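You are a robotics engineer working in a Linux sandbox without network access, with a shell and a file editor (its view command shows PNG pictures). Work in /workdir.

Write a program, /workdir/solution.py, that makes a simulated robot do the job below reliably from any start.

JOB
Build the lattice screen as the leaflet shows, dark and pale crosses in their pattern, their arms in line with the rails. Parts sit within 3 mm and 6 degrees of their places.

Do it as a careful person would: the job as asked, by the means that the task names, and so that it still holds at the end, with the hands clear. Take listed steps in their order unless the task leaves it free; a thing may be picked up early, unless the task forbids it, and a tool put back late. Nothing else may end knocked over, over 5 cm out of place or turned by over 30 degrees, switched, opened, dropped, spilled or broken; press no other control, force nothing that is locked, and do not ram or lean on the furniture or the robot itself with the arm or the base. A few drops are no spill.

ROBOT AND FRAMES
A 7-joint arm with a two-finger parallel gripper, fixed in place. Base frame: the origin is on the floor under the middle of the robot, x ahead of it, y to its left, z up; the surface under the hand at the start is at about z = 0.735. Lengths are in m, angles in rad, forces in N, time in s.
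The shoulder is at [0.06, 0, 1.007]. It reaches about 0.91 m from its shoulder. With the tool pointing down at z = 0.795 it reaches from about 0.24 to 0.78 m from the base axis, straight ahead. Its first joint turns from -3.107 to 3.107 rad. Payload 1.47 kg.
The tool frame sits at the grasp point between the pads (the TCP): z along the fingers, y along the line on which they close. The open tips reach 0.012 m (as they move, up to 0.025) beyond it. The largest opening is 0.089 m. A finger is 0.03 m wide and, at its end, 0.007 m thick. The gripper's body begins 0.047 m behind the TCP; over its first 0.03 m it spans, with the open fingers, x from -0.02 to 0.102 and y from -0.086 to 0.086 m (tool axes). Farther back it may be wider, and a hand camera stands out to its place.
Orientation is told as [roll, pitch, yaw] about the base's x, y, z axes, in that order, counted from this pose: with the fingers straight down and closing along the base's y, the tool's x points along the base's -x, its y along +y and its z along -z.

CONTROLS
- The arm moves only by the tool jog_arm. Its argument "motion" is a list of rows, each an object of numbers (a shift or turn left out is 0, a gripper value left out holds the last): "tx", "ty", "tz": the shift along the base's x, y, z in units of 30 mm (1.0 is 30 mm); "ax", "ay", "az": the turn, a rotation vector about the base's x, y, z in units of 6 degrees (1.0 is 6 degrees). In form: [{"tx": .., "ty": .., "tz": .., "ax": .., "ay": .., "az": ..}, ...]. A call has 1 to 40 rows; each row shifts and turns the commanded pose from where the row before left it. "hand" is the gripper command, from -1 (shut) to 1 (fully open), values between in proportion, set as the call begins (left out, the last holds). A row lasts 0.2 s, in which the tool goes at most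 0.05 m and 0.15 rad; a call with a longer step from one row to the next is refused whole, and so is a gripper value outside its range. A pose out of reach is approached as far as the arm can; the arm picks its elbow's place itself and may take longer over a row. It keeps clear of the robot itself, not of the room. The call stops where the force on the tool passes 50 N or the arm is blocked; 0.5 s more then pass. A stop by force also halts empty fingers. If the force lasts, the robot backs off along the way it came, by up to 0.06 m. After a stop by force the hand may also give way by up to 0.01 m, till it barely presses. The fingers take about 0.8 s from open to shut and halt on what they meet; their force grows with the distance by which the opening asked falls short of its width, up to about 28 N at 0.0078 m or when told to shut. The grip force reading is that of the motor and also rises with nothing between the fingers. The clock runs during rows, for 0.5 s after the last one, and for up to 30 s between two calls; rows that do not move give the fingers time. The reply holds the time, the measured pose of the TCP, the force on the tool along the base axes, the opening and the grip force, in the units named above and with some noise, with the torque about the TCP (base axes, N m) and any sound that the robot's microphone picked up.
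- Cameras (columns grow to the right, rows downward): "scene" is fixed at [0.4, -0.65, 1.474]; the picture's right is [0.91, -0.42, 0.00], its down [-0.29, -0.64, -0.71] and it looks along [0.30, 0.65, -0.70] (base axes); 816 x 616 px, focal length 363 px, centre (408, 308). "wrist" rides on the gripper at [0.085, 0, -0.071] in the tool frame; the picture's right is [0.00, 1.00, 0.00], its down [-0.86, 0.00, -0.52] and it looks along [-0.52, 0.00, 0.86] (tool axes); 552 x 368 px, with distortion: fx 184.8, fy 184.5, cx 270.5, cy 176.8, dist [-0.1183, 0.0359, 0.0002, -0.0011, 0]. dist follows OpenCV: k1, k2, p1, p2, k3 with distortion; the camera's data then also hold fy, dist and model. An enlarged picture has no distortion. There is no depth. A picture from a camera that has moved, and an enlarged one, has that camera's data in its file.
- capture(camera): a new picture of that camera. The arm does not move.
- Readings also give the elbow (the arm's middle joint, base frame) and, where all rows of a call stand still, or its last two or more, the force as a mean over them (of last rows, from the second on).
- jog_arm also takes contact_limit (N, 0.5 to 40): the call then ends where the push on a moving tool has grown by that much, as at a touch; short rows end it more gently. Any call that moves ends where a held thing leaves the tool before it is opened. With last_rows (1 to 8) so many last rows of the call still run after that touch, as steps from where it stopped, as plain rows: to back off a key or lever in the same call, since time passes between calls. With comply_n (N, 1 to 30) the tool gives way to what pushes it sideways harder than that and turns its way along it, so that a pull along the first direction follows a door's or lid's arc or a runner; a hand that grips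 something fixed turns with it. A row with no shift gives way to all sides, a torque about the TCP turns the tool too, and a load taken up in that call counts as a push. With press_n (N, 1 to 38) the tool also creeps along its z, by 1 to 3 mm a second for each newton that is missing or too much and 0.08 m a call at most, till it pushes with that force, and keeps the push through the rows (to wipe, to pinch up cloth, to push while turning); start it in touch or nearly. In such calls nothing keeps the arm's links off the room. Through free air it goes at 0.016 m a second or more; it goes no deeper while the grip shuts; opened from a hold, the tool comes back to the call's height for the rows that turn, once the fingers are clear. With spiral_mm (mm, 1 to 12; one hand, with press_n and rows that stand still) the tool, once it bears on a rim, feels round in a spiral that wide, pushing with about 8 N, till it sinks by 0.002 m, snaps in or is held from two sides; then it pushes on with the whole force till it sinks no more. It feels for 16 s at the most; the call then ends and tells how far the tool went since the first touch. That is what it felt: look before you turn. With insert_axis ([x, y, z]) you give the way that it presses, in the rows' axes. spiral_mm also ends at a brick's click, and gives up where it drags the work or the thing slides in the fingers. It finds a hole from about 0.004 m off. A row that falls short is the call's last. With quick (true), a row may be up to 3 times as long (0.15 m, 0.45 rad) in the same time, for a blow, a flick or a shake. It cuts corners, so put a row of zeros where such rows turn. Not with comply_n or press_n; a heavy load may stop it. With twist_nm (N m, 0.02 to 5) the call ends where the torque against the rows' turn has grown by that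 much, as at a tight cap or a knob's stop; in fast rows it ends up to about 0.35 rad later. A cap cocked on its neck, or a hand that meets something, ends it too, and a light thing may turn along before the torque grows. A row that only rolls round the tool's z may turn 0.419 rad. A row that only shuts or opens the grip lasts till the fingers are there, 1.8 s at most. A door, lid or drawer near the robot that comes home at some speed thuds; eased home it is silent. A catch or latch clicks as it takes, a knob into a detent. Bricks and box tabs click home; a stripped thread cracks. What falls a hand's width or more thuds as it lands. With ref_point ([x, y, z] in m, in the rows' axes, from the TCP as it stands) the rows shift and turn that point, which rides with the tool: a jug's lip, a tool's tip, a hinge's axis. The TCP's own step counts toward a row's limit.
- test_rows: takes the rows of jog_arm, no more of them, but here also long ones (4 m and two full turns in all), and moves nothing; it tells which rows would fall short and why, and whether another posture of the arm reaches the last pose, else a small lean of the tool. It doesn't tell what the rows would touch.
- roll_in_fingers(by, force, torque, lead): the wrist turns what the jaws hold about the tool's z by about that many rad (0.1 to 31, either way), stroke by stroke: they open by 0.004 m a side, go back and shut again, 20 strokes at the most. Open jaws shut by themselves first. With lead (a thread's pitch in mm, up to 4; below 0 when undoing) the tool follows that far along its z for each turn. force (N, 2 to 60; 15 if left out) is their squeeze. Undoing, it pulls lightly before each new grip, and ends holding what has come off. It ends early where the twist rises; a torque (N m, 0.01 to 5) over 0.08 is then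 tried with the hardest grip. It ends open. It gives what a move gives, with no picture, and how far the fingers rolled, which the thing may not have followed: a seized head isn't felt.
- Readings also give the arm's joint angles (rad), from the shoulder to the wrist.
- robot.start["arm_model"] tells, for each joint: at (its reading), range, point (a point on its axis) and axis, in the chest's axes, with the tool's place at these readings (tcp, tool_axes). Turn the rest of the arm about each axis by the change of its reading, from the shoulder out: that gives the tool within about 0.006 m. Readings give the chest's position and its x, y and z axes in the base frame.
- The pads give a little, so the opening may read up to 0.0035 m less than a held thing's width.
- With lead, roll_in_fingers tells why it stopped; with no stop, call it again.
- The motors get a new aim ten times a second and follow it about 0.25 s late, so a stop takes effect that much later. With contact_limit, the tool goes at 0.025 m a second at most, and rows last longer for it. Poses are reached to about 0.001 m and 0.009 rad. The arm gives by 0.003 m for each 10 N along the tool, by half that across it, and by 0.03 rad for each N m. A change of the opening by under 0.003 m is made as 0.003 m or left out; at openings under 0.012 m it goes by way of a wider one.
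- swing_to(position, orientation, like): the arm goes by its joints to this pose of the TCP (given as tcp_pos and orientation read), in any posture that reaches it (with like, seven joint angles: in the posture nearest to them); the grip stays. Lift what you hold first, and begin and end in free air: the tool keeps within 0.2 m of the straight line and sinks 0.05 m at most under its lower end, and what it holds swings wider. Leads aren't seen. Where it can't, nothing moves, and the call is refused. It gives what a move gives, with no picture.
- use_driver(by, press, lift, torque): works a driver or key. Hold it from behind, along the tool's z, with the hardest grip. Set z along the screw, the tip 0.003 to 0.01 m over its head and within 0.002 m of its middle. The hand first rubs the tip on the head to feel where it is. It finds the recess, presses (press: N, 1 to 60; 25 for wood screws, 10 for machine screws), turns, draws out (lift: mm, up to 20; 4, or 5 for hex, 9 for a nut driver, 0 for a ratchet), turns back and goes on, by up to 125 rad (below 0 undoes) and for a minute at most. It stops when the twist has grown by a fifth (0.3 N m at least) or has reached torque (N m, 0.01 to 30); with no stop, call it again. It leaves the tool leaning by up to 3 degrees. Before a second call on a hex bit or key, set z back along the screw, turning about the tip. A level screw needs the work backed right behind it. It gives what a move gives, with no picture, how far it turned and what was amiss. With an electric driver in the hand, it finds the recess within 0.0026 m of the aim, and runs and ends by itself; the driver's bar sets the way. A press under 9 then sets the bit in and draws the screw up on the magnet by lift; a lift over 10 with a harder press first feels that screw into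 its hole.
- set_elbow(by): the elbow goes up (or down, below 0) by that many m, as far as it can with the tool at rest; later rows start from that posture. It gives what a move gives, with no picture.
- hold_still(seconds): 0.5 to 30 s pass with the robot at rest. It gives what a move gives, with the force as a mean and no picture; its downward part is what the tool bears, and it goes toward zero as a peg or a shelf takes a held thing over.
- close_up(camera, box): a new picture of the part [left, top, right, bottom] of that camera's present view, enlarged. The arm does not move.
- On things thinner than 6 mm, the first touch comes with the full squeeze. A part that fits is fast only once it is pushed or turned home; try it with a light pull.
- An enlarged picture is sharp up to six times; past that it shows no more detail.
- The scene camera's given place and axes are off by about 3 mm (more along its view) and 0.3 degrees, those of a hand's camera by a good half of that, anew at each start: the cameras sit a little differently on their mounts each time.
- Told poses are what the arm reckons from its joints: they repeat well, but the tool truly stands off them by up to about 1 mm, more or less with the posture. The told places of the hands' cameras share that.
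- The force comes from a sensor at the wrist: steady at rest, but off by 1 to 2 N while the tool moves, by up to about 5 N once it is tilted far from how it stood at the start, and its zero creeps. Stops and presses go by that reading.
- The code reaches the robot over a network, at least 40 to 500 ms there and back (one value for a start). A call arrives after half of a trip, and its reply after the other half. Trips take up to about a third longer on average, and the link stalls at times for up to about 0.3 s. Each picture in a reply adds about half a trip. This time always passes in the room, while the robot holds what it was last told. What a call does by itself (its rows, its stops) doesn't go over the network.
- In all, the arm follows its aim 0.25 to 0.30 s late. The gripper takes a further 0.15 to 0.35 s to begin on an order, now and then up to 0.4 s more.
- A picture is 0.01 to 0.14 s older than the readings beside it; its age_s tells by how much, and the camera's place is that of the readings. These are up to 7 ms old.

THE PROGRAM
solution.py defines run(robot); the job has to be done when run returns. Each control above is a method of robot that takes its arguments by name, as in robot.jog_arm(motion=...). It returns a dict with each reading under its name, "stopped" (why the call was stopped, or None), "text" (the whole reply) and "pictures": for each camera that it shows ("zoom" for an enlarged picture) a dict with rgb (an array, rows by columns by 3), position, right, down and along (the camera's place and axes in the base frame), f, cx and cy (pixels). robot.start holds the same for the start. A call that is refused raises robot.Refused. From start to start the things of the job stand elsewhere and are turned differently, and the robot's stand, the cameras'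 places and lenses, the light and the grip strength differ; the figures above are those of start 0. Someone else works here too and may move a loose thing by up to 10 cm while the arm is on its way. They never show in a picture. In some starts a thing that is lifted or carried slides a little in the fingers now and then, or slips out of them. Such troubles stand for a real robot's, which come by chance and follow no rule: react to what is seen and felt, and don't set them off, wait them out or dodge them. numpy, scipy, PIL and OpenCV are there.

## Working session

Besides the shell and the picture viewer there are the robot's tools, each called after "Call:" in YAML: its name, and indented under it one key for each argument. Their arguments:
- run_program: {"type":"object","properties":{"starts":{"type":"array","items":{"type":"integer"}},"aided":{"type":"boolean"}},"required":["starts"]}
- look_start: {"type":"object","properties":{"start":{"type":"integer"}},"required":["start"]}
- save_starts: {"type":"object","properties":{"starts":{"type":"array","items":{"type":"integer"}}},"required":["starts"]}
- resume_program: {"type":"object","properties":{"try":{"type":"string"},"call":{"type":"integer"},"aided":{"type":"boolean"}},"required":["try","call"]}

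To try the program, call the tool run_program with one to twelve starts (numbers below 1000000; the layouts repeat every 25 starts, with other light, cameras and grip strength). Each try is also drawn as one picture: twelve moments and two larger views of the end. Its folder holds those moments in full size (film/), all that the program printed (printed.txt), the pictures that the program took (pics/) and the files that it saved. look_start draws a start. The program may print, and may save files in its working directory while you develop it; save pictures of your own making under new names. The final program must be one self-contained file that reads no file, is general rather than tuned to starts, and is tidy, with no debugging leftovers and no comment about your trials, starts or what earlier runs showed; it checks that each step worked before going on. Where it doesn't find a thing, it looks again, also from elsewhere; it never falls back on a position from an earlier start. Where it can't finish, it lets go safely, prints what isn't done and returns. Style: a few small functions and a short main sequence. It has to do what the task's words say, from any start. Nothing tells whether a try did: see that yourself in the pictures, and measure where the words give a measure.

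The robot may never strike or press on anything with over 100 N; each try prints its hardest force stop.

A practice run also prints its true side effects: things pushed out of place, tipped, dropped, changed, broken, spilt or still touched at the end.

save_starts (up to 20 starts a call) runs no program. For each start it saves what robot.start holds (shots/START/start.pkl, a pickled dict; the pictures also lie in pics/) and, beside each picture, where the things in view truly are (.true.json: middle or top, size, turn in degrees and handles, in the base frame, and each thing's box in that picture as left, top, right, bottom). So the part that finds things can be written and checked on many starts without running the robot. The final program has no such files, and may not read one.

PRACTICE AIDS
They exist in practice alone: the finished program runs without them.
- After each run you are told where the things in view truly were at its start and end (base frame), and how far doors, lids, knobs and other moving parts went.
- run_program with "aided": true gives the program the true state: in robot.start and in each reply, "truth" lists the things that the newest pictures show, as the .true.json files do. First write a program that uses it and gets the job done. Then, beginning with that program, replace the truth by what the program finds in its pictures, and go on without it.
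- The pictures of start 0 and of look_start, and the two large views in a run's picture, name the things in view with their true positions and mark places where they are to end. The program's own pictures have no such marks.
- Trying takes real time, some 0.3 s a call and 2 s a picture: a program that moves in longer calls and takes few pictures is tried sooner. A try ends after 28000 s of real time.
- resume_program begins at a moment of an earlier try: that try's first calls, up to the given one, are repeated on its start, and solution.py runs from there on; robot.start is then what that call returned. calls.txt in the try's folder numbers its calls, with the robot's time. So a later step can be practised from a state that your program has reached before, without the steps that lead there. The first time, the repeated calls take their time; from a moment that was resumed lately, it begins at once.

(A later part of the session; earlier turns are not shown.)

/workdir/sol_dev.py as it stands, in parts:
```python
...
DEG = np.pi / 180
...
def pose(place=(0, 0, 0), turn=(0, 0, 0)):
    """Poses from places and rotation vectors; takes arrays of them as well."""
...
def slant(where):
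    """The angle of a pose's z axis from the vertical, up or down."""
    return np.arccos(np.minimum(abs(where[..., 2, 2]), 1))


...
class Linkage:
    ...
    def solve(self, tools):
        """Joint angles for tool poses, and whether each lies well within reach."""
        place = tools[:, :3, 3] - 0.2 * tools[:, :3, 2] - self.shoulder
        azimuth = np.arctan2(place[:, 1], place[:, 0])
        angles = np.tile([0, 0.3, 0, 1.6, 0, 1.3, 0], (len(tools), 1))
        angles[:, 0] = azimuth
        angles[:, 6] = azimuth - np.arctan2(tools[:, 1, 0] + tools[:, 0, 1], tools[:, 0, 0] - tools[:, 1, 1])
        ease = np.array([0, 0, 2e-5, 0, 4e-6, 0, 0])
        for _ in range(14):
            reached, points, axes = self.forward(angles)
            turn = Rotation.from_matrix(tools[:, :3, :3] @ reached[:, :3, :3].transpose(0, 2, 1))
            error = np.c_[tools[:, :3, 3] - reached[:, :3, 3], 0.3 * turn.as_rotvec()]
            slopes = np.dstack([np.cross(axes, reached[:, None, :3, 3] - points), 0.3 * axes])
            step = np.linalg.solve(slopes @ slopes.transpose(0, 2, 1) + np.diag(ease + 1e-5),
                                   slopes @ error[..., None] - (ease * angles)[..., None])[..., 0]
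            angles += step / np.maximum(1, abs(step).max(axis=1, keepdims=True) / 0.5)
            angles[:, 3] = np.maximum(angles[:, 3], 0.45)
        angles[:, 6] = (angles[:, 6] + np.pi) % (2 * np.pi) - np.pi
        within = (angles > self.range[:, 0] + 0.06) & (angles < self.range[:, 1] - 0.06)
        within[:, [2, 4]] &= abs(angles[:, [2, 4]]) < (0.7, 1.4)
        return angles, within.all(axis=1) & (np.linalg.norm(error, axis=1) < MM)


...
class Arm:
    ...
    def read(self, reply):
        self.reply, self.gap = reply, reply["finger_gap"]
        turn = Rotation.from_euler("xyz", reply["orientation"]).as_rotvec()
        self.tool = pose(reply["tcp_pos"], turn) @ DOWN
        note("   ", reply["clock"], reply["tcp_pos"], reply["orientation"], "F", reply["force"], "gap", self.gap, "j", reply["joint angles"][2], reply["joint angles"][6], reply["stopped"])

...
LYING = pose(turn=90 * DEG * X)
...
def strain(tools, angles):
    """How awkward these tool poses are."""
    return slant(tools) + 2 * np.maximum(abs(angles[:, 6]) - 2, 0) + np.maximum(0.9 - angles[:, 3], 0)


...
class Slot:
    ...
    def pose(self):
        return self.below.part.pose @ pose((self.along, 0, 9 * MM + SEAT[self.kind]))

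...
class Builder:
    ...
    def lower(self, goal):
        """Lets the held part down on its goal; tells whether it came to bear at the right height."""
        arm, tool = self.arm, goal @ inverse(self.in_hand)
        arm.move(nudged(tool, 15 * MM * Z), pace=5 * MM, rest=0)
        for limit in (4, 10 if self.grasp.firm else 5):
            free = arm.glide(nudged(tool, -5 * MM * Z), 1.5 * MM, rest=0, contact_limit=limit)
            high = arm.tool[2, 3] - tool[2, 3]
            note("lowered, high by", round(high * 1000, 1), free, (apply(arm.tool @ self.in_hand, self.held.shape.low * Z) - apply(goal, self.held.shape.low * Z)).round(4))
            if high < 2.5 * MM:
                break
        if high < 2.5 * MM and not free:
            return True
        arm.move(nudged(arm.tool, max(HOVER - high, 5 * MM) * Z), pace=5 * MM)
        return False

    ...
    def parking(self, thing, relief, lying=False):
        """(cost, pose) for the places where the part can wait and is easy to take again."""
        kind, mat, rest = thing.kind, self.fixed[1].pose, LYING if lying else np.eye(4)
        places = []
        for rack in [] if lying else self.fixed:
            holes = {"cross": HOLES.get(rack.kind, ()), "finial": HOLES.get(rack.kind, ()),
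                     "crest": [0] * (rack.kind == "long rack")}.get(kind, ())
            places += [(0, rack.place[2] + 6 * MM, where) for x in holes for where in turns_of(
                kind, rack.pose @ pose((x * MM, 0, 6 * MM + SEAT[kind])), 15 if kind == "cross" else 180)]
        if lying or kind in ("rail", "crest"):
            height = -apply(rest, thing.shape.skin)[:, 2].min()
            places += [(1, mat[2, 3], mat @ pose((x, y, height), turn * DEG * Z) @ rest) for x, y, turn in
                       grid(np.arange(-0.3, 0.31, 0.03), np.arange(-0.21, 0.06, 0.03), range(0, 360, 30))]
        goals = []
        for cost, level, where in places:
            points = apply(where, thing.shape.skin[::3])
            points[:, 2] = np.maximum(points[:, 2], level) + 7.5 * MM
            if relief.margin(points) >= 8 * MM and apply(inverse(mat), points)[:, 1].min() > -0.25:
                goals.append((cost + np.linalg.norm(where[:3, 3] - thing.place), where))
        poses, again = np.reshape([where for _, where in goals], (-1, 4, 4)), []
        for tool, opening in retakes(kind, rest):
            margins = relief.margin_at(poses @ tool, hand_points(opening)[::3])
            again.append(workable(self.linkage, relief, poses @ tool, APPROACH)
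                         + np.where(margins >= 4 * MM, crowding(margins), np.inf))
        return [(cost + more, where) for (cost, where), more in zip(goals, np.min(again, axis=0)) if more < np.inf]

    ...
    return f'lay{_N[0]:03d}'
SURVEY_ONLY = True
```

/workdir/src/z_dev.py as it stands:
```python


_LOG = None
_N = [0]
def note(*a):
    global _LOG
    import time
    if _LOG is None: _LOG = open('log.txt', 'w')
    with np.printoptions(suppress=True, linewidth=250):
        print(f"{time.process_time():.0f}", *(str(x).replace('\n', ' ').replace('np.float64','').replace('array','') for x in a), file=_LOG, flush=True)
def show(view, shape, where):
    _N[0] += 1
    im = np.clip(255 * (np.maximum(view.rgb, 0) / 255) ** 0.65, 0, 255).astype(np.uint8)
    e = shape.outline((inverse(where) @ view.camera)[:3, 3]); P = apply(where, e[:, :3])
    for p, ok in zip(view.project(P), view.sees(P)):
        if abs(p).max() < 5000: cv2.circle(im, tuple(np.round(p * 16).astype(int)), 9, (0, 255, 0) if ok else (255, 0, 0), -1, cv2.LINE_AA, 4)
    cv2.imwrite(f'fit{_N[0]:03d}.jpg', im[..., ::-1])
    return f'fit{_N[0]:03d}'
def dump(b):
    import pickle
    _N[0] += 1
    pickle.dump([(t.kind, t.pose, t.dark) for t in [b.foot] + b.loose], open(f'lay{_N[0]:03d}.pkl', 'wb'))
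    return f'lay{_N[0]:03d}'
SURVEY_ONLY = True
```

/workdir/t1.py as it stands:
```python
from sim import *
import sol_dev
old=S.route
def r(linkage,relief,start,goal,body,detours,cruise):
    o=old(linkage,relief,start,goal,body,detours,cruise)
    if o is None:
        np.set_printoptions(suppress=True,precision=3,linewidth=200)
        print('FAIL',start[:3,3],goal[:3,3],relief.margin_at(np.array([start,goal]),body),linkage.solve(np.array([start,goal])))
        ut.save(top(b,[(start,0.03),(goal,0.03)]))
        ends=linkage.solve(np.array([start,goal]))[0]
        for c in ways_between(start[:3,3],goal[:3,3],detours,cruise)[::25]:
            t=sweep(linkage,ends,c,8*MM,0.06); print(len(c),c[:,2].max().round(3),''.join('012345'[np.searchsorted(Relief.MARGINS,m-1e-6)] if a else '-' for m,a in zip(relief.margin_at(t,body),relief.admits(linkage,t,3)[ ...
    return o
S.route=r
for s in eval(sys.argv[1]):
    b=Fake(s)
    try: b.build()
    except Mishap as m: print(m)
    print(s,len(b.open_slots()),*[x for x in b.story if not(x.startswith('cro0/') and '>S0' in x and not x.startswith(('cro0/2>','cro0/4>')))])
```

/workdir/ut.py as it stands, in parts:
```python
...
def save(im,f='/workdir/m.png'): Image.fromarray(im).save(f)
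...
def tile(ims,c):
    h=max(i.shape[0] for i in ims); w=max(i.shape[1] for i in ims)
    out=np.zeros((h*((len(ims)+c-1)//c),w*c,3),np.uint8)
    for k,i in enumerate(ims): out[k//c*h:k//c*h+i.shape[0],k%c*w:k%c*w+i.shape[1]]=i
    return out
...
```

```bash
cd /workdir; python - <<'EOF'
p='src/c_arm.py'; s=open(p).read()
s=s.replace("< (0.7, 1.4)","< (0.7, 2)")
open(p,'w').write(s)
p='src/e_plan.py'; s=open(p).read()
s=s.replace('''    return slant(tools) + 2 * np.maximum(abs(angles[:, 6]) - 2, 0) + np.maximum(0.9 - angles[:, 3], 0)''','''    wrung = np.maximum(abs(angles[:, [4, 6]]) - (1.2, 2), 0).sum(axis=1)
    return slant(tools) + 2 * wrung + np.maximum(0.9 - angles[:, 3], 0) + np.maximum(0.4 - angles[:, 5], 0)''')
open(p,'w').write(s)
p='src/f_build.py'; s=open(p).read()
s=s.replace('''        kind, mat, rest = thing.kind, self.fixed[1].pose, LYING if lying else np.eye(4)
''','''        kind, mat, rest = thing.kind, self.fixed[1].pose, np.eye(4)
        if lying:
            roll = np.arcsin(thing.pose[2, 0]) * np.sign(thing.pose[2, 1])
            rest = LYING @ pose(turn=np.clip(np.round(roll / (15 * DEG)), -1, 1) * 15 * DEG * Z)
''')
open(p,'w').write(s)
EOF
sed -i 's/^SURVEY_ONLY = True/SURVEY_ONLY = False/' src/z_dev.py; ./build.sh; cp sol_dev.py solution.py; (OMP_NUM_THREADS=1 python t1.py 0,8 > a.txt 2>&1 &) ; OMP_NUM_THREADS=1 python t1.py 2,5;  sleep 25; cat a.txt
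```

```text
2 0 cre0/8>P0/14 cro*23/4>P60/8 rai1/8>S0/8 rai3/8>S0/8 cro*46/4>P45/22 cro*45/4>P45/22 rai1/8>S0/8 cre0/14>S0/4 fin0/14>S0/8 fin15/4>S15/8
5 0 fin0/4>P0/14 rai1/8>S0/8 rai1/8>S0/8 cro*31/2>P60/22 cro*60/4>P30/14 cro*59/4>P30/22 rai1/8>S0/8 cre0/8>S0/4 fin0/14>S0/8 fin3/8>S0/8
0 0 fin0/8>P0/14 cre0/14>P0/14 cro*26/2>P60/14 rai1/8>S0/8 rai0/8>S0/8 cro15/14>S15/14 rai1/8>S0/8 cre0/14>S0/4 fin0/14>S0/8 fin0/14>S0/8
8 0 cre0/14>P0/14 fin3/8>P0/14 cro1/14>S0/14 rai3/8>S0/8 cro1/14>S0/14 rai*10/8>P0/8 rai0/8>S0/8 cro1/14>S0/14 cro*46/4>P30/22 cro*44/4>P45/22 rai*14/4>P0/8 rai0/8>S0/8 cre0/14>S0/4 fin0/14>S0/8 fin*3/4>P0/8 fin*60/4>P30/8 fin0/14>S0/8
```

Call:
run_program:
  starts: [0,6,8]

```text
start 0: the program ran to its end; ended at 1345 s after 815 calls; force stops 0; side effects: none; picture: runs/011_start0/film.png
truly, at the start (base frame, m): dark turned cross middle [0.152, 0.474, 0.762], turned -49.0 degrees; pale turned cross middle [0.564, 0.031, 0.778], turned 135.0 degrees; pale turned cross middle [0.405, 0.234, 0.778], turned 94.0 degrees; dark turned cross middle [0.228, 0.461, 0.782], turned -150.0 degrees; lattice rail middle [0.213, 0.595, 0.753], turned -45.0 degrees; pale turned cross middle [0.759, 0.233, 0.778], turned 138.0 degrees; dark turned cross middle [0.032, 0.501, 0.778], turned -109.0 degrees; dark turned cross middle [0.346, 0.337, 0.778], turned -140.0 degrees; pale turned cross middle [0.334, 0.211, 0.778], turned -107.0 degrees; lattice rail middle [0.263, 0.645, 0.753], turned -45.0 degrees; dark turned cross middle [0.205, 0.361, 0.778], turned 31.0 degrees; pale turned cross middle [0.404, 0.127, 0.778], turned -138.0 degrees; pale turned cross middle [0.301, 0.272, 0.778], turned -177.0 degrees; dark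 turned cross middle [0.073, 0.627, 0.778], turned 102.0 degrees; lattice rail middle [0.631, 0.142, 0.753], turned -88.0 degrees; arched crest middle [0.484, 0.453, 0.768], turned -20.0 degrees
truly, at the end (base frame, m): dark turned cross middle [0.349, 0.461, 0.944], turned 134.0 degrees; pale turned cross middle [0.384, 0.425, 0.944], turned 134.0 degrees; pale turned cross middle [0.384, 0.426, 0.804], turned 135.0 degrees; dark turned cross middle [0.454, 0.355, 0.804], turned 135.0 degrees; lattice rail middle [0.401, 0.408, 0.839], turned -45.0 degrees; pale turned cross middle [0.419, 0.389, 0.944], turned 134.0 degrees; dark turned cross middle [0.419, 0.39, 0.874], turned -45.0 degrees; dark turned cross middle [0.348, 0.461, 0.804], turned 135.0 degrees; pale turned cross middle [0.349, 0.461, 0.874], turned -46.0 degrees; lattice rail middle [0.402, 0.408, 0.909], turned -46.0 degrees; dark turned cross middle [0.384, 0.426, 0.874], turned -46.0 degrees; pale turned cross middle [0.454, 0.354, 0.874], turned 135.0 degrees; pale turned cross middle [0.419, 0.39, 0.804], turned 136.0 degrees; dark turned cross middle [0.454, 0.354, 0.944], turned 135.0 degrees; lattice rail middle [0.402, 0.407, 0.979], turned -45.0 degrees; arched crest middle [0.402, 0.408, 1.004], turned -45.0 degrees
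Looking again: the rail is not where it was
Looking again: the finial does not go in
Not done: []

start 6: the program ran to its end; ended at 1225 s after 741 calls; force stops 0; side effects: none; picture: runs/011_start6/film.png
truly, at the start (base frame, m): dark turned cross middle [0.515, 0.309, 0.778], turned 18.0 degrees; pale turned cross middle [0.362, 0.306, 0.778], turned 149.0 degrees; pale turned cross middle [0.462, 0.243, 0.778], turned 167.0 degrees; dark turned cross middle [0.438, 0.394, 0.778], turned -154.0 degrees; lattice rail middle [0.319, 0.631, 0.753], turned -45.0 degrees; pale turned cross middle [0.639, 0.258, 0.76], turned -36.0 degrees; dark turned cross middle [0.156, 0.656, 0.769], turned -161.0 degrees; dark turned cross middle [0.283, 0.406, 0.778], turned 41.0 degrees; pale turned cross middle [0.576, 0.19, 0.778], turned -60.0 degrees; lattice rail middle [0.358, 0.761, 0.753], turned -60.0 degrees; dark turned cross middle [0.457, 0.345, 0.778], turned -150.0 degrees; pale turned cross middle [0.356, 0.384, 0.778], turned 98.0 degrees; pale turned cross middle [0.716, 0.17, 0.778], turned 142.0 degrees; dark turned cross middle [0.194, 0.465, 0.778], turned -59.0 degrees; lattice rail middle [0.694, 0.256, 0.753], turned -45.0 degrees; arched crest middle [0.761, 0.305, 0.772], turned -139.0 degrees
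truly, at the end (base frame, m): dark turned cross middle [0.454, 0.496, 0.804], turned -45.0 degrees; pale turned cross middle [0.56, 0.391, 0.874], turned 135.0 degrees; pale turned cross middle [0.525, 0.426, 0.804], turned 135.0 degrees; dark turned cross middle [0.56, 0.39, 0.804], turned 135.0 degrees; lattice rail middle [0.507, 0.444, 0.839], turned -45.0 degrees; pale turned cross middle [0.525, 0.427, 0.944], turned 135.0 degrees; dark turned cross middle [0.56, 0.391, 0.944], turned 135.0 degrees; dark turned cross middle [0.453, 0.497, 0.944], turned -45.0 degrees; pale turned cross middle [0.454, 0.497, 0.874], turned -45.0 degrees; lattice rail middle [0.507, 0.444, 0.909], turned -45.0 degrees; dark turned cross middle [0.489, 0.462, 0.874], turned 151.0 degrees; pale turned cross middle [0.489, 0.461, 0.804], turned 135.0 degrees; pale turned cross middle [0.489, 0.462, 0.944], turned 135.0 degrees; dark turned cross middle [0.525, 0.426, 0.874], turned -45.0 degrees; lattice rail middle [0.507, 0.444, 0.979], turned -45.0 degrees; arched crest middle [0.507, 0.444, 1.004], turned 135.0 degrees
Looking again: the arm did not reach its aim: stopped in row 4: the held thing left the tool; the commanded pose is now the measured one
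Looking again: the rail is not in the fingers
Not done: []

start 8: the program crashed; ended at 879 s after 595 calls; force stops 0; side effects: none; picture: runs/011_start8/film.png
truly, at the start (base frame, m): dark turned cross middle [0.121, 0.616, 0.778], turned 47.0 degrees; pale turned cross middle [0.299, 0.243, 0.778], turned -61.0 degrees; pale turned cross middle [0.499, 0.177, 0.778], turned -88.0 degrees; dark turned cross middle [0.22, 0.37, 0.778], turned 70.0 degrees; lattice rail middle [-0.011, 0.766, 0.753], turned -8.0 degrees; pale turned cross middle [0.387, 0.149, 0.778], turned -46.0 degrees; dark turned cross middle [-0.116, 0.741, 0.745], turned 39.0 degrees; dark turned cross middle [0.146, 0.48, 0.778], turned -121.0 degrees; pale turned cross middle [0.435, 0.219, 0.758], turned 93.0 degrees; lattice rail middle [0.186, 0.776, 0.753], turned -46.0 degrees; dark turned cross middle [0.076, 0.644, 0.778], turned -9.0 degrees; pale turned cross middle [0.145, 0.401, 0.778], turned -163.0 degrees; pale turned cross middle [0.283, 0.347, 0.778], turned 39.0 degrees; dark turned cross middle [-0.069, 0.607, 0.778], turned -96.0 degrees; lattice rail middle [0.482, 0.327, 0.753], turned -45.0 degrees; arched crest middle [0.403, 0.533, 0.768], turned 124.0 degrees
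truly, at the end (base frame, m): pale turned cross middle [0.145, 0.147, 0.056], turned 92.0 degrees; pale turned cross middle [0.312, 0.497, 0.804], turned -45.0 degrees; dark turned cross middle [0.348, 0.461, 0.804], turned 135.0 degrees; lattice rail middle [-0.011, 0.766, 0.753], turned -8.0 degrees; dark turned cross middle [-0.116, 0.741, 0.745], turned 39.0 degrees; dark turned cross middle [0.241, 0.567, 0.804], turned -45.0 degrees; pale turned cross middle [0.46, 0.228, 0.782], turned 102.0 degrees; pale turned cross middle [0.277, 0.532, 0.804], turned -45.0 degrees; lattice rail middle [0.294, 0.514, 0.839], turned -45.0 degrees; arched crest middle [0.571, 0.411, 0.768], turned 135.0 degrees; turned finial middle [0.075, 0.521, 0.77], turned -104.0 degrees; turned finial middle [0.691, 0.312, 0.745], turned 58.0 degrees; weighted screen foot middle [0.295, 0.514, 0.761], turned -45.0 degrees; lattice screen board middle [0.344, 0.564, 0.745], turned -45.0 degrees; copper hopper lid middle [0.426, 0.281, 0.452], turned -135.0 degrees; mill crank middle [0.367, 0.377, 0.461], turned -135.0 degrees
Looking again: the fingers met something at the cross
Traceback (most recent call last):
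  File "solution.py", line 1485, in run
    builder.build()
    ~~~~~~~~~~~~~^^
  File "solution.py", line 1462, in build
    self.fill(slot)
    ~~~~~~~~~^^^^^^
  File "solution.py", line 1444, in fill
    if self.install(slot, list(filter(slot.takes, intruders or self.loose))):
       ~~~~~~~~~~~~^^^^^^^^^^^^^^^^^^^^^^^^^^^^^^^^^^^^^^^^^^^^^^^^^^^^^^^^^
  File "solution.py", line 1415, in install
    self.pick(thing, *plans[thing][1:])
    ~~~~~~~~~^^^^^^^^^^^^^^^^^^^^^^^^^^
  File "solution.py", line 1284, in pick
    self.travel(backed(thing.pose @ way.tool, APPROACH))
    ~~~~~~~~~~~^^^^^^^^^^^^^^^^^^^^^^^^^^^^^^^^^^^^^^^^^
  File "solution.py", line 1088, in travel
    if not self.arm.follow(chunk):
           ~~~~~~~~~~~~~~~^^^^^^^
  File "solution.py", line 568, in follow
    self.read(self.robot.jog_arm(motion=rows, **options))
              ~~~~~~~~~~~~~~~~~~^^^^^^^^^^^^^^^^^^^^^^^^
Refused: row 3 steps farther than a row can; nothing moved
```

```bash
cd /workdir
for s in 0 6; do echo == $s; grep -v '^[0-9]*     ' runs/011_start$s/log.txt | grep -E 'PICK|PARK|MISHAP|lowered|missing|MISFIT' | sed 's/\[\[.*\]\]//; s/firm //; s/cost.*slant/slant/; s/lowered, high by/low/' | awk '{$1="";print}' | cut -c1-75 | grep -v 'MISFIT.* [01]\.[0-9] [01]\.[0-9] ' | grep -v 'low -\?0\.[0-9] False' | grep -v 'PICK cross.*True slant 0' ; done
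```

```text
== 0
 missing []
 PARK finial [0.536 0.378 0.766] False 260 True
 PICK finial False [0.5359 0.378 0.7659] True slant 0
 PARK crest [0.484 0.453 0.768] False 72 True
 PICK crest False [0.4837 0.453 0.7679] True slant 0
 PARK cross [0.152 0.474 0.761] False 265 False
 PICK rail False [0.2137 0.5959 0.7536] True slant 3
 PICK rail False [0.263 0.6451 0.7531] True slant 1
 MISHAP the rail is not where it was
 missing []
 PARK crest [0.53 0.283 0.768] False 321 True
 PICK crest False [0.5296 0.283 0.7679] True slant 0
 PARK rail [0.355 0.616 0.753] False 148 True
 PICK rail False [0.355 0.6165 0.7532] False slant 1
 PARK cross [0.152 0.474 0.762] False 336 True
 PICK cross True [0.1516 0.4745 0.7616] False slant 35
 PICK rail False [0.2968 0.6006 0.7532] True slant 0
 low 7.7 False [0.001 0.0011 0.0077]
 low 6.0 False [0.0009 0.0002 0.006 ]
 PICK cross False [0.7588 0.2332 0.7779] True slant 15
 PICK rail False [0.632 0.1426 0.7542] True slant 5
 PICK crest False [0.5314 0.2833 0.768 ] True slant 0
 PICK finial False [0.6158 0.2986 0.7695] True slant 0
 low 3.4 False [0.001 0.0007 0.0035]
 low 2.5 True [0.0006 0.0013 0.0026]
 low 3.5 False [0.0004 0.0008 0.0035]
 low 2.2 True [0.0001 0.0015 0.0022]
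 low 3.3 False [-0.0002 0.0005 0.0032]
 low 3.0 False [0.0002 0.0005 0.0029]
 low 2.9 False [-0.0001 -0.0003 0.0029]
 low 2.1 True [0.0002 0.0002 0.0021]
 low 2.8 False [ 0.0008 -0.0002 0.0029]
 low 1.9 True [-0.0003 -0. 0.0019]
 low 2.6 False [-0.0007 -0.0006 0.0026]
 low 1.9 True [0.0004 0.0004 0.0019]
 low 2.7 False [-0.0003 -0.0001 0.0027]
 low 1.8 True [-0.0001 0.0005 0.0018]
 low 10.4 False [-0.0011 -0.0008 0.0104]
 low 9.1 False [0.0006 0.0008 0.0092]
 MISHAP the finial does not go in
 low 9.5 False [0.0006 0.0005 0.0095]
 low 9.2 False [0.0006 0.0005 0.0092]
 low 9.0 False [ 0.0007 -0. 0.009 ]
 low 3.2 False [ 0.0004 -0.0004 0.0032]
 low 2.8 False [-0.0004 0.0005 0.0028]
 low 2.4 False [0.0001 0.0005 0.0024]
 missing []
 PICK finial False [0.2265 0.4613 0.7697] True slant 0
 low 3.1 False [-0.0005 0.0006 0.0031]
 low 2.6 False [-0.0005 0.001 0.0027]
 low 3.0 False [-0.0001 -0. 0.0029]
 low 2.0 True [0.0004 0.001 0.0019]
 low 2.8 False [-0.0008 -0.0003 0.0028]
 low 1.7 True [0.0006 0.0015 0.0017]
 low 2.7 False [ 0.0001 -0. 0.0027]
 low 1.9 True [0.0008 0.001 0.0019]
 low 2.5 False [ 0.0003 -0.0002 0.0025]
 low 1.7 True [0.0006 0.001 0.0017]
 low 2.4 False [-0.0002 0.0009 0.0024]
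 PICK finial False [0.5117 0.0158 0.7659] True slant 1
== 6
 missing []
 PARK cross [0.639 0.258 0.761] False 197 False
 low 6.7 False [0.0003 0.0003 0.0067]
 low 6.8 False [0.0004 0.0004 0.0068]
 low 6.2 False [ 0.0005 -0.0002 0.0062]
 low 6.5 False [0.0006 0.0001 0.0065]
 low 5.8 False [-0.0004 -0. 0.0058]
 low 0.3 True [0.0001 0.0004 0.0003]
 PICK rail False [0.3196 0.6309 0.7529] True slant 1
 PARK rail [0.694 0.256 0.753] False 62 False
 PARK rail [0.358 0.761 0.753] False 70 True
 PICK rail False [0.3579 0.7611 0.753 ] False slant 15
 MISHAP the arm did not reach its aim: stopped in row 4: the held thing lef
 missing []
 PARK cross [0.639 0.258 0.761] False 235 False
 PARK rail [0.694 0.256 0.753] False 60 False
 PARK rail [0.361 0.763 0.753] False 70 True
 PICK rail False [0.3614 0.7625 0.753 ] False slant 15
 MISHAP the rail is not in the fingers
 missing []
 PARK cross [0.639 0.258 0.761] False 237 False
 PARK rail [0.694 0.256 0.753] False 62 False
 PARK rail [0.374 0.772 0.753] False 70 True
 PICK rail False [0.3745 0.772 0.753 ] False slant 17
 low 2.0 False [-0.0003 0.0005 0.0022]
 PICK rail False [0.2922 0.6563 0.7524] True slant 1
 PARK cross [0.639 0.258 0.761] False 266 False
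 PARK cross [0.639 0.258 0.761] True 214 True
 PICK cross False [0.6386 0.2578 0.7607] False slant 23
 low 1.8 False [-0.0007 -0.001 0.0017]
 PARK cross [0.444 0.592 0.754] False 266 True
 PICK cross False [0.4441 0.5924 0.7543] False slant 60
 PARK rail [0.694 0.256 0.753] False 82 True
 PICK rail False [0.6943 0.2563 0.7528] False slant 0
 PICK rail False [0.6799 0.2761 0.7525] True slant 1
 low 8.6 False [0.0016 0.0006 0.0086]
 low 8.7 False [0.0012 0.001 0.0087]
 PICK crest False [0.7614 0.3049 0.7719] True slant 15
 low 6.0 False [ 0.0006 -0. 0.006 ]
 low 5.4 False [-0.0001 0.0008 0.0054]
 low 5.9 False [ 0.0002 -0.0007 0.0058]
 low 5.2 False [0.0001 0.0003 0.0051]
 low 5.7 False [ 0.0002 -0.0009 0.0057]
 low 0.8 True [0.0002 0.0006 0.0008]
 low 6.1 False [0.0009 0.0002 0.0061]
 low 5.8 False [0.0003 0. 0.0058]
 low 1.6 False [0.0003 0.0006 0.0016]
 PICK finial False [0.6613 0.1113 0.7657] True slant 0
 PICK finial False [0.8357 0.2903 0.7657] True slant 30
```

```bash
cd /workdir; ls -la --time-style=full-iso runs/011_start*/film.png; s=8; grep -v '^[0-9]*     ' runs/011_start$s/log.txt | grep -vE 'found|elbow|^[0-9]* fit' | sed 's/\[\[.*\]\]//; s/firm //; s/cost.*slant/slant/; s/lowered, high by/low/' | awk '{$1="";print}' | cut -c1-150 | grep -v 'low -\?0\.[0-9] False' | awk '/PARK rail/{f=1} f' | head -70
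```

```text
-rw-r--r-- 1 agent agent 1667137 1970-01-01 00:00:00.000000000 +0000 runs/011_start0/film.png
-rw-r--r-- 1 agent agent 1712433 1970-01-01 00:00:00.000000000 +0000 runs/011_start6/film.png
-rw-r--r-- 1 agent agent 1513393 1970-01-01 00:00:00.000000000 +0000 runs/011_start8/film.png
 PARK rail [0.186 0.776 0.754] False 44 True
 PICK rail False [0.1858 0.7764 0.7536] False slant 10
 refine rail 0.85 [0.1 0.5 0.1] [ 1.6 -1.7 -0.1] fit078
 refine rail 0.82 [ 0. -0.1 -0.2] [0.2 0. 0. ] fit079
 held rail 0.61 [-0. 0.2 0.3] [ 1.4 0.2 -0.4] slid 0.67 [0. 0.2 1.7] [ 0.9 -1.1 -0.6]
 held rail 0.73 [-0. 0.1 0.1] [1.1 0.4 0.3] slid 0.71 [0. 0.1 0.6] [ 0.7 -0.1 0.3]
 low 1.9 False [-0.0004 0.0008 0.0022]
 refine rail 0.75 [-0.4 -0.9 0.4] [ 0.6 -0.3 0.4] fit082
 PICK rail False [0.1261 0.6851 0.7534] True slant 1
 refine rail 0.82 [-0.2 -0.2 0.2] [-0. -0.1 0.1] fit083
 refine rail 0.83 [-0.1 -0. -0.1] [-0.1 0.1 -0. ] fit084
 held rail 0.81 [-0.3 -0.2 0.1] [-0. -0.1 0.1] slid 0.81 [-0.3 -0.2 0.2] [-0. -0.1 0.1]
 held rail 0.69 [0.3 0.2 0.1] [ 0. 0.1 -0. ] slid 0.69 [0.3 0.3 0.1] [ 0. 0.1 -0. ]
 refine rail 0.86 [-0.4 0.1 0.1] [0.1 0.1 0.1] fit087
 MISFIT rail 0.4 0.2 [0.2937 0.515 0.9093]
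 PICK cross True [-0.069 0.6079 0.778 ] True slant 0
 refine cross 0.78 [-0. -0.2 -0.3] [ 0.6 0. -0.7] fit088
 refine cross 0.75 [-0. 0.2 0.6] [-0.2 -0. -0.2] fit089
 held cross 0.76 [-0. 0.2 0.2] [-0.3 0.7 0. ] slid 0.76 [-0. 0.2 0.2] [-0.3 0.8 0. ]
 held cross 0.57 [ 0.1 -0.3 0.3] [ 0.1 0.5 -0.2] slid 0.58 [ 0.1 -0.3 0.4] [ 0.1 0.7 -0.2]
 refine rail 0.8 [-0.2 0.1 -0.1] [ 0. 0. -0.] fit092
 refine cross 0.71 [ 0.6 -1.1 -0.5] [ 0.2 0.2 -0.1] fit093
 MISFIT dark cross 1.3 0.3 [0.241 0.567 0.9436]
 PICK cross False [0.2994 0.2433 0.778 ] True slant 1
 refine cross 0.55 [0.2 0. 0.2] [-0.6 0.1 -0.5] fit094
 MISHAP the fingers met something at the cross
 refine cross 0.72 [-0.1 0.2 0.6] [-0.2 -0.2 0. ] fit095
 MISFIT dark cross 1.0 0.1 [0.241 0.5672 0.9443]
 missing ['cross']
 missing ['cross']
 missing ['cross']
 lay096
 PARK cross [0.435 0.219 0.759] False 358 True
 PICK cross False [0.4352 0.2192 0.7587] False slant 45
 refine cross 0.71 [-0.3 -0.1 -0.9] [-0.8 0.3 -0. ] fit097
 refine cross 0.68 [ 0.4 -0. 0.1] [ 0. -0.1 0. ] fit098
 held cross 0.81 [-0.3 0.4 -0. ] [-2. 0.5 0.8] slid 0.81 [-0.5 0.5 0.3] [-2. 0.5 0.7]
 held cross 0.64 [-0. 0.5 0.1] [-0.2 0.3 0.4] slid 0.65 [-0.4 0.6 0.6] [-0.2 0.4 0.1]
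 refine cross 0.64 [0. 0.4 0.1] [ 0.1 -0. -3.1] fit101
 PICK cross False [0.4611 0.229 0.7821] True slant 0
```

```bash
cd /workdir; s=6; grep -v '^[0-9]*     ' runs/011_start$s/log.txt | grep -E 'MISFIT|PICK' | awk '{$1="";print}' | cut -c1-70 | grep MISFIT | tr '\n' ';' | sed 's/MISFIT//g; s/\[[^]]*\]//g'
```

```text
  dark cross 0.6 0.1 ;  cross 0.5 0.1 ;  cross 0.4 0.2 ;  dark cross 0.3 0.1 ;  dark cross 0.3 0.1 ;  cross 0.3 0.2 ;  cross 0.4 0.1 ;  dark cross 0.5 0.1 ;  rail 0.3 0.3 ;  cross 0.5 0.3 ;  dark cross 0.7 0.9 ;  dark cross 0.6 0.3 ;  cross 0.6 0.1 ;  cross 0.7 0.1 ;  dark cross 0.8 1.2 ;  dark cross 1.0 0.2 ;  cross 0.8 0.2 ;  cross 0.6 0.2 ;  dark cross 0.6 1.6 ;  dark cross 0.9 0.2 ;  cross 0.7 0.1 ;  cross 0.8 0.3 ;  dark cross 0.7 1.7 ;  dark cross 0.9 0.2 ;  cross 0.6 0.2 ;  rail 0.4 0.1 ;  dark cross 0.7 0.4 ;  cross 0.5 0.1 ;  cross 0.5 0.2 ;  dark cross 0.8 0.2 ;  dark cross 0.8 0.5 ;  cross 0.9 0.4 ;  cross 0.6 0.2 ;  dark cross 0.5 0.2 ;  rail 0.5 0.3 ;  crest 0.1 0.5 ;  finial 0.6 0.2 ;  finial 1.0 0.3 ;  crest 0.6 0.4 ;  finial 0.8 0.2 ;  finial 1.2 0.1 ;
```

```bash
cd /workdir/runs/011_start6; grep -v '^[0-9]*     ' log.txt | grep -vE 'found|elbow' | grep -B11 -m1 'MISFIT dark cross 0.7 0.9' | cut -c1-170;  grep -B1 -E 'MISFIT dark cross 0.(8 1.2|6 1.6)' log.txt | cut -c1-120; tail -12 ../011_start8/log.txt | cut -c1-150;  grep -A8 'PICK cross False \[0.2994' ../011_start8/log.txt | cut -c1-250
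```

```text
63 MISFIT cross 0.5 0.3 [0.4535 0.4964 0.8737]
64 PICK cross True [0.4564 0.3453 0.7777] firm True cost -0.33 0.020300000000000002 0.034 slant 0
64 refine cross 0.8 [-0.   0.1 -0.2] [ 0.1 -0.1  0.2] fit047
64 refine cross 0.77 [ 0.1 -0.   0.1] [0.  0.  0.1] fit048
64 held cross 0.59 [-0.1 -0.1 -0.7] [-1.   0.2  0.8] slid 0.59 [ 0.1 -0.1 -1. ] [-0.9  0.   1.3]
64 fit049
65 held cross 0.49 [-0.2  0.1 -0.3] [0.  0.1 0.1] slid 0.5 [ 0.   0.1 -0.5] [ 0.  -0.1  0.5]
65 fit050
65 refine rail 0.89 [0.  0.2 0.1] [-0.  0.  0.] fit051
65 lowered, high by 0.3 False [0.0003 0.0007 0.0003]
65 refine cross 0.58 [0.4 0.1 0.5] [-0.1 -0.1 -0.9] fit052
65 MISFIT dark cross 0.7 0.9 [0.4894 0.4614 0.8738]
69 refine cross 0.43 [-0.   0.1  0.1] [ 0.1  0.1 -0.2] fit066
69 MISFIT dark cross 0.8 1.2 [0.4894 0.4615 0.8739]
--
76 refine cross 0.4 [ 0.   0.  -0.2] [-0.  -0.  -0.4] fit072
76 MISFIT dark cross 0.6 1.6 [0.4894 0.4615 0.8737]
159     869.2 [0.4423, 0.2347, 0.8387] [-0.022, 0.515, 2.888] F [0.4, -0.1, 0.5] gap 0.0153 j -0.583 1.772 None
159     870.1 [0.4421, 0.2329, 0.8396] [-0.025, 0.522, 2.896] F [0.2, 0.2, 0.2] gap 0.0153 j -0.586 1.782 None
159 held cross 0.64 [-0.   0.5  0.1] [-0.2  0.3  0.4] slid 0.65 [-0.4  0.6  0.6] [-0.2  0.4  0.1]
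159 fit100
159     871.1 [0.4427, 0.2326, 0.8352] [-0.033, 0.511, 2.891] F [0.5, 0.1, 0.5] gap 0.0153 j -0.59 1.777 None
159     874.2 [0.443, 0.2337, 0.8202] [-0.031, 0.511, 2.891] F [0.5, -0.2, 1.1] gap 0.0153 j -0.59 1.831 stopped in row 13: the force on the tool chan
159 lowered, high by 0.4 False [0.0012 0.0008 0.0005]
159     875.4 [0.4421, 0.2335, 0.8204] [-0.031, 0.511, 2.892] F [0.6, 0.0, 0.6] gap 0.0279 j -0.59 1.833 None
159     877.2 [0.4207, 0.2365, 0.8595] [-0.032, 0.511, 2.899] F [0.4, 0.0, 0.8] gap 0.0279 j -0.543 1.752 None
159 refine cross 0.64 [0.  0.4 0.1] [ 0.1 -0.  -3.1] fit101
159 PICK cross False [0.4611 0.229  0.7821] firm True cost -0.33 0.020300000000000002 0.034 slant 0
159     878.7 [0.4205, 0.2368, 0.8595] [-0.032, 0.511, 2.899] F [0.4, 0.1, 0.5] gap 0.034 j -0.543 1.752 None
83 PICK cross False [0.2994 0.2433 0.778 ] firm True cost -0.33 0.020300000000000002 0.034 slant 1
83     597.0 [0.2407, 0.5674, 1.0053] [-0.003, -0.019, -0.785] F [0.4, 0.3, 0.3] gap 0.034 j 0.304 -1.005 None
83     604.8 [0.2996, 0.2436, 0.8487] [-0.015, 0.001, 2.814] F [0.3, 0.3, 0.3] gap 0.034 j -0.058 1.126 None
83     605.6 [0.2996, 0.2437, 0.8488] [-0.015, 0.001, 2.814] F [0.2, 0.4, 0.3] gap 0.034 j -0.058 1.126 None
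83 refine cross 0.55 [0.2 0.  0.2] [-0.6  0.1 -0.5] fit094
83     606.6 [0.3, 0.2448, 0.8286] [-0.007, 0.003, 2.804] F [0.3, 0.3, 0.4] gap 0.034 j -0.049 1.143 None
83     608.7 [0.3013, 0.2445, 0.805] [-0.007, 0.005, 2.804] F [0.6, -0.5, 1.9] gap 0.034 j -0.045 1.14 stopped in row 8: the force on the tool changed by as much as was asked; the commanded pose now lies on the row's line, as far along as the tool go
83 MISHAP the fingers met something at the cross
83     610.1 [0.2997, 0.2446, 0.8647] [-0.009, 0.003, 2.804] F [0.2, 0.1, 0.1] gap 0.034 j -0.031 1.141 None
```

```bash
cd /workdir; python -c "
import cv2,numpy as np,ut
ims=[cv2.imread(f'runs/011_start{s}/fit{i:03d}.jpg')[...,::-1] for s,i in ((6,48),(6,49),(6,52),(8,94))]
ut.save(ut.tile(ims,2))"; grep 'found cross False \[0.299' runs/011_start8/log.txt
```

```text
50 found cross False [0.2994 0.2433 0.7779] 0.31 1 168
```

View /workdir/m.png

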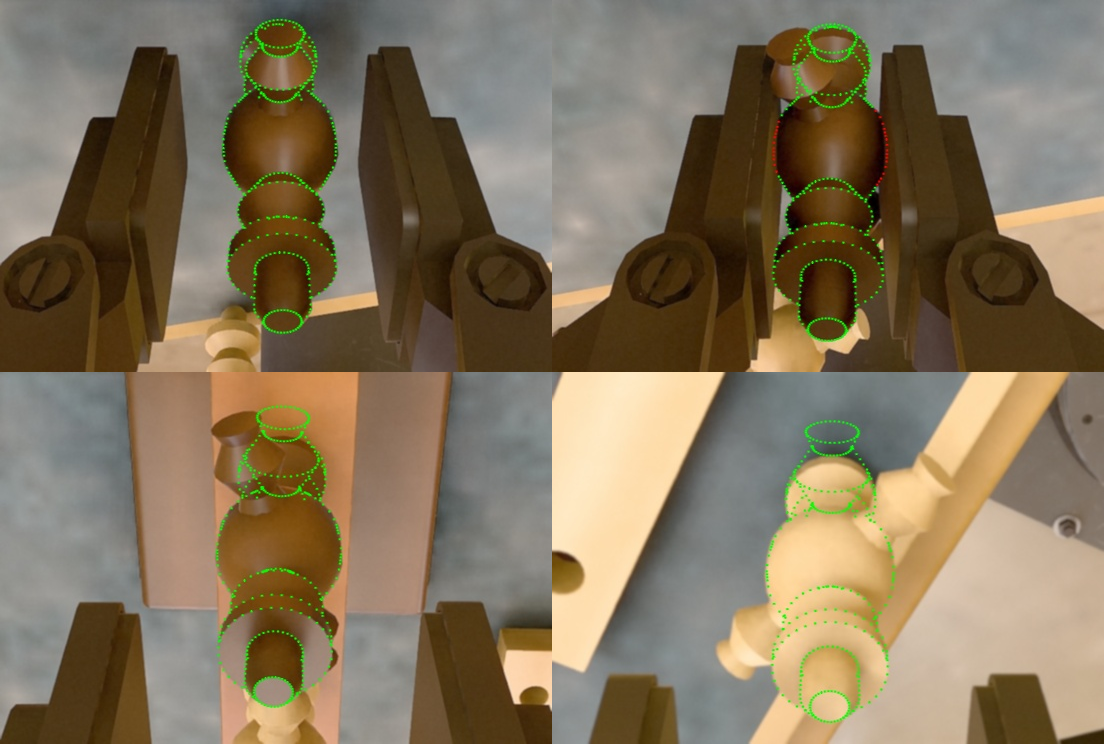

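```bash
cd /workdir/runs/011_start0; grep -A22 -m1 'PICK finial False \[0.6158' log.txt | grep -v elbow | cut -c1-175; grep -B3 -A4 'PICK finial False \[0.5117' log.txt | grep -E 'MISFIT|refine' ; grep MISFIT log.txt | tail -4; cd ../011_start6; grep -A13 'PICK rail False \[0.3614' log.txt | cut -c1-175
```

```text
125 PICK finial False [0.6158 0.2986 0.7695] firm True cost -0.37 0.02 0.032 slant 0
125     976.3 [0.4013, 0.4078, 1.0623] [0.005, -0.007, 2.358] F [-0.4, -0.1, -0.5] gap 0.0319 j 0.141 1.67 None
125     983.9 [0.6162, 0.2986, 0.8457] [0.0, -0.003, -2.361] F [-0.6, 0.1, 0.5] gap 0.0319 j 0.199 -0.202 None
125     984.8 [0.6162, 0.2986, 0.846] [0.0, -0.003, -2.363] F [-0.8, 0.0, 0.6] gap 0.0319 j 0.199 -0.202 None
125 refine finial 0.86 [-0.2 -0.3 -0. ] [ 0.2 -0.2  0. ] fit139
125     986.2 [0.6163, 0.2977, 0.8262] [0.005, 0.005, -2.362] F [-0.2, -0.2, 1.0] gap 0.0319 j 0.194 -0.199 None
125     988.8 [0.6155, 0.2979, 0.7904] [0.003, 0.005, -2.362] F [-0.7, 0.0, 0.2] gap 0.0319 j 0.185 -0.192 None
125 refine finial 0.84 [0.2 0.2 0.5] [-0.1  0.1  0.1] fit140
125     990.2 [0.6156, 0.298, 0.7906] [0.003, 0.005, -2.362] F [-0.6, 0.0, 0.1] gap 0.0319 j 0.185 -0.192 None
125     991.7 [0.6162, 0.2982, 0.7911] [0.003, 0.005, -2.353] F [-0.8, -0.3, 0.2] gap 0.0197 j 0.187 -0.201 None
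125     993.4 [0.6163, 0.2985, 0.8132] [0.003, 0.005, -2.353] F [-0.7, 0.1, -0.1] gap 0.0197 j 0.192 -0.204 None
126 held finial 0.77 [ 0.2 -0.2 -0.3] [0.2 0.3 0.2] slid 0.82 [ 2.8 -0.1 -3.6] [ 0.1 -3.2 -0.4]
126 fit141
127     1001.4 [0.3446, 0.4617, 1.039] [0.002, 0.063, 2.871] F [-0.8, -0.6, 0.3] gap 0.0197 j 0.312 1.375 None
127     1002.3 [0.3446, 0.4618, 1.0393] [0.002, 0.063, 2.871] F [-0.9, -0.7, 0.2] gap 0.0197 j 0.312 1.375 None
127 held finial 0.75 [-0.1  0.1  0.1] [-0.1  0.4 -0.1] slid 0.76 [-0.6  0.1  0.6] [-0.2  0.4 -0. ]
127 fit142
127 refine rail 0.69 [-0.2 -0.3 -0. ] [-0. -0. -0.] fit143
127     1003.7 [0.3448, 0.4619, 1.0334] [0.004, 0.063, 2.871] F [-0.5, -0.4, 0.3] gap 0.0197 j 0.312 1.377 None
127     1006.8 [0.3446, 0.4623, 1.0227] [0.002, 0.063, 2.871] F [-0.6, -0.3, 1.2] gap 0.0197 j 0.312 1.379 stopped in row 12: the force on the tool changed by as much as was a
127 lowered, high by 3.4 False [0.001  0.0007 0.0035]
127     1008.7 [0.3442, 0.4624, 1.0218] [-0.009, 0.058, 2.871] F [-0.8, -0.5, 10.4] gap 0.0197 j 0.312 1.374 None
127 lowered, high by 2.5 True [0.0006 0.0013 0.0026]
152 refine finial 0.71 [ 0.1 -0.4  0.4] [-0.2 -0.1  0.2] fit179
152 MISFIT finial 0.6 0.2 [0.3491 0.4606 1.0025]
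154 refine finial 0.77 [ 0.1  0.  -0. ] [-0.3  0.5 -0. ] fit180
155 MISFIT finial 0.4 0.1 [0.4546 0.3541 1.002 ]
156 MISFIT crest 0.9 0.3 [0.402  0.4083 1.0035]
156 MISFIT finial 0.6 0.3 [0.349  0.4607 1.0024]
156 MISFIT finial 0.5 0.1 [0.4549 0.3538 1.002 ]
97 PICK rail False [0.3614 0.7625 0.753 ] firm False cost 4.43 0.026000000000000002 0.038 slant 15
97     581.2 [0.0053, 0.5271, 1.0206] [-0.007, 0.004, -3.038] F [0.1, 0.5, -0.1] gap 0.0374 j 0.449 1.634 None
97     588.3 [0.386, 0.6807, 0.8334] [0.265, 0.002, -1.06] F [-0.8, 0.1, 0.4] gap 0.0374 j 0.4 -0.693 None
97     589.1 [0.3858, 0.6807, 0.8335] [0.265, 0.002, -1.06] F [-0.8, 0.2, 0.6] gap 0.0374 j 0.4 -0.693 None
98 refine rail 0.96 [-0.7  0.3 -0.1] [0.3 0.3 0.1] fit076
98     590.4 [0.3905, 0.6835, 0.814] [0.26, 0.009, -1.051] F [-1.6, 0.0, 0.9] gap 0.0374 j 0.398 -0.71 None
98     592.9 [0.398, 0.6887, 0.7803] [0.26, 0.009, -1.051] F [-1.0, -0.4, 0.4] gap 0.0374 j 0.382 -0.733 None
98 refine rail 0.91 [-0.  -0.1 -0.1] [-0.2  0.2 -0. ] fit077
98     594.2 [0.398, 0.6886, 0.7803] [0.26, 0.009, -1.051] F [-1.1, -0.3, 0.3] gap 0.0374 j 0.382 -0.733 None
98     596.2 [0.398, 0.6892, 0.7857] [0.263, 0.009, -1.052] F [-1.4, 0.0, 1.6] gap 0.0 j 0.38 -0.731 stopped in row 1: the held thing left the tool; the commanded pose is now 
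98     597.6 [0.398, 0.6898, 0.8071] [0.263, 0.011, -1.051] F [-1.0, 0.3, 0.7] gap 0.0 j 0.386 -0.742 None
98 MISHAP the rail is not in the fingers
98     599.1 [0.3914, 0.6855, 0.8656] [0.265, 0.011, -1.052] F [-1.0, 0.4, 0.6] gap 0.0 j 0.398 -0.75 None
98     604.1 [0.5086, 0.4348, 0.9878] [0.084, 0.153, -2.216] F [-0.8, -0.1, 0.2] gap 0.0 j 0.34 -0.007 None
```

```bash
cd /workdir; python - <<'EOF'
import cv2,numpy as np,ut
ims=[cv2.imread(f'runs/011_start{s}/fit{i:03d}.jpg')[...,::-1] for s,i in ((0,139),(0,140))]
ut.save(ut.tile([cv2.resize(i[:,120:432],None,fx=2,fy=2,interpolation=cv2.INTER_CUBIC) for i in ims],2))
EOF
cat t_fin.py | head -40; for r in runs/009_start0 runs/011_start*; do grep -o 'mount \[[^]]*\]' $r/log.txt; done
```

```text
import sol_dev as S, ut, glob, numpy as np, pickle
from sol_dev import *
src=open('t_shape.py').read(); exec(src[src.index('def tune'):src.index('fs=sorted')])
V=[View.taken(ut.load(f),0.0887) for f in sorted(glob.glob('runs/008_start0/pics/*_zoom.png'))]
F=pose((0.4008,0.4084,0.769),(0,0,-45*DEG)); C=pose((0.405,0.234,0.778),(0,0,94*DEG))
F,C=calibrate([(SHAPES['rail'],F,V[:10]),(SHAPES['cross'],C,V[10:17])]); print(F[:3,3],Rotation.from_matrix(F[:3,:3]).as_rotvec()/DEG,C[:3,3],difference(np.eye(4),View.mount))
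V+=[View.taken(ut.load(f'runs/006_start0/pics/{i}_zoom.png'),0.0887) for i in ('009','019')]
things,_=pickle.load(open('found0.pkl','rb'))
T=[p for k,p,s in things if k=='finial'][1]; vs=best_views(V,'finial',T,7); print([round(v.scale(T[:3,3])) for v in vs])
T,s=fit(SHAPES['finial'],T,vs); print(T[:3,3],s)
def b(p): return Shape(Lathe(peg(-22)+[(-13.999,p[0]),(p[1],p[0]),(p[2],p[3]),(p[4],p[5]),(p[6],p[7]),(p[8],p[9]),(p[10],p[11]),(22,p[12])]))
sets=[(T,vs)]
p=tune(b,[9,-11.5,-7.5,4.5,-2,8.5,4,10,10,8,16,4.7,1.5],sets,(0.8,0.4,0.2),sig=0.4)
ut.save(ut.tile([ut.overlay(S,v,[(b(p),sets[0][0])],0.03,500) for v in vs[:3]],3))
for k,p,s in things:
    if 'rack' in k and s>0.7:
        vs=best_views(V,k,p)
        if vs: p,s=fit(SHAPES[k],p,vs); print(k,len(vs),round(s,2),(p[:3,3]-F[:3,3])@ut.U,(p[:3,3]-F[:3,3])@ut.V,p[2,3])
mount [-1.33  0.35 -0.78 -0.85 -0.6  -1.38]
mount [-1.17  0.48 -1.16 -1.07 -1.   -1.63]
mount [-0.99  0.07 -0.84  0.19 -0.81  3.93]
mount [-1.09 -1.76  0.76  2.95  0.21  1.23]
```

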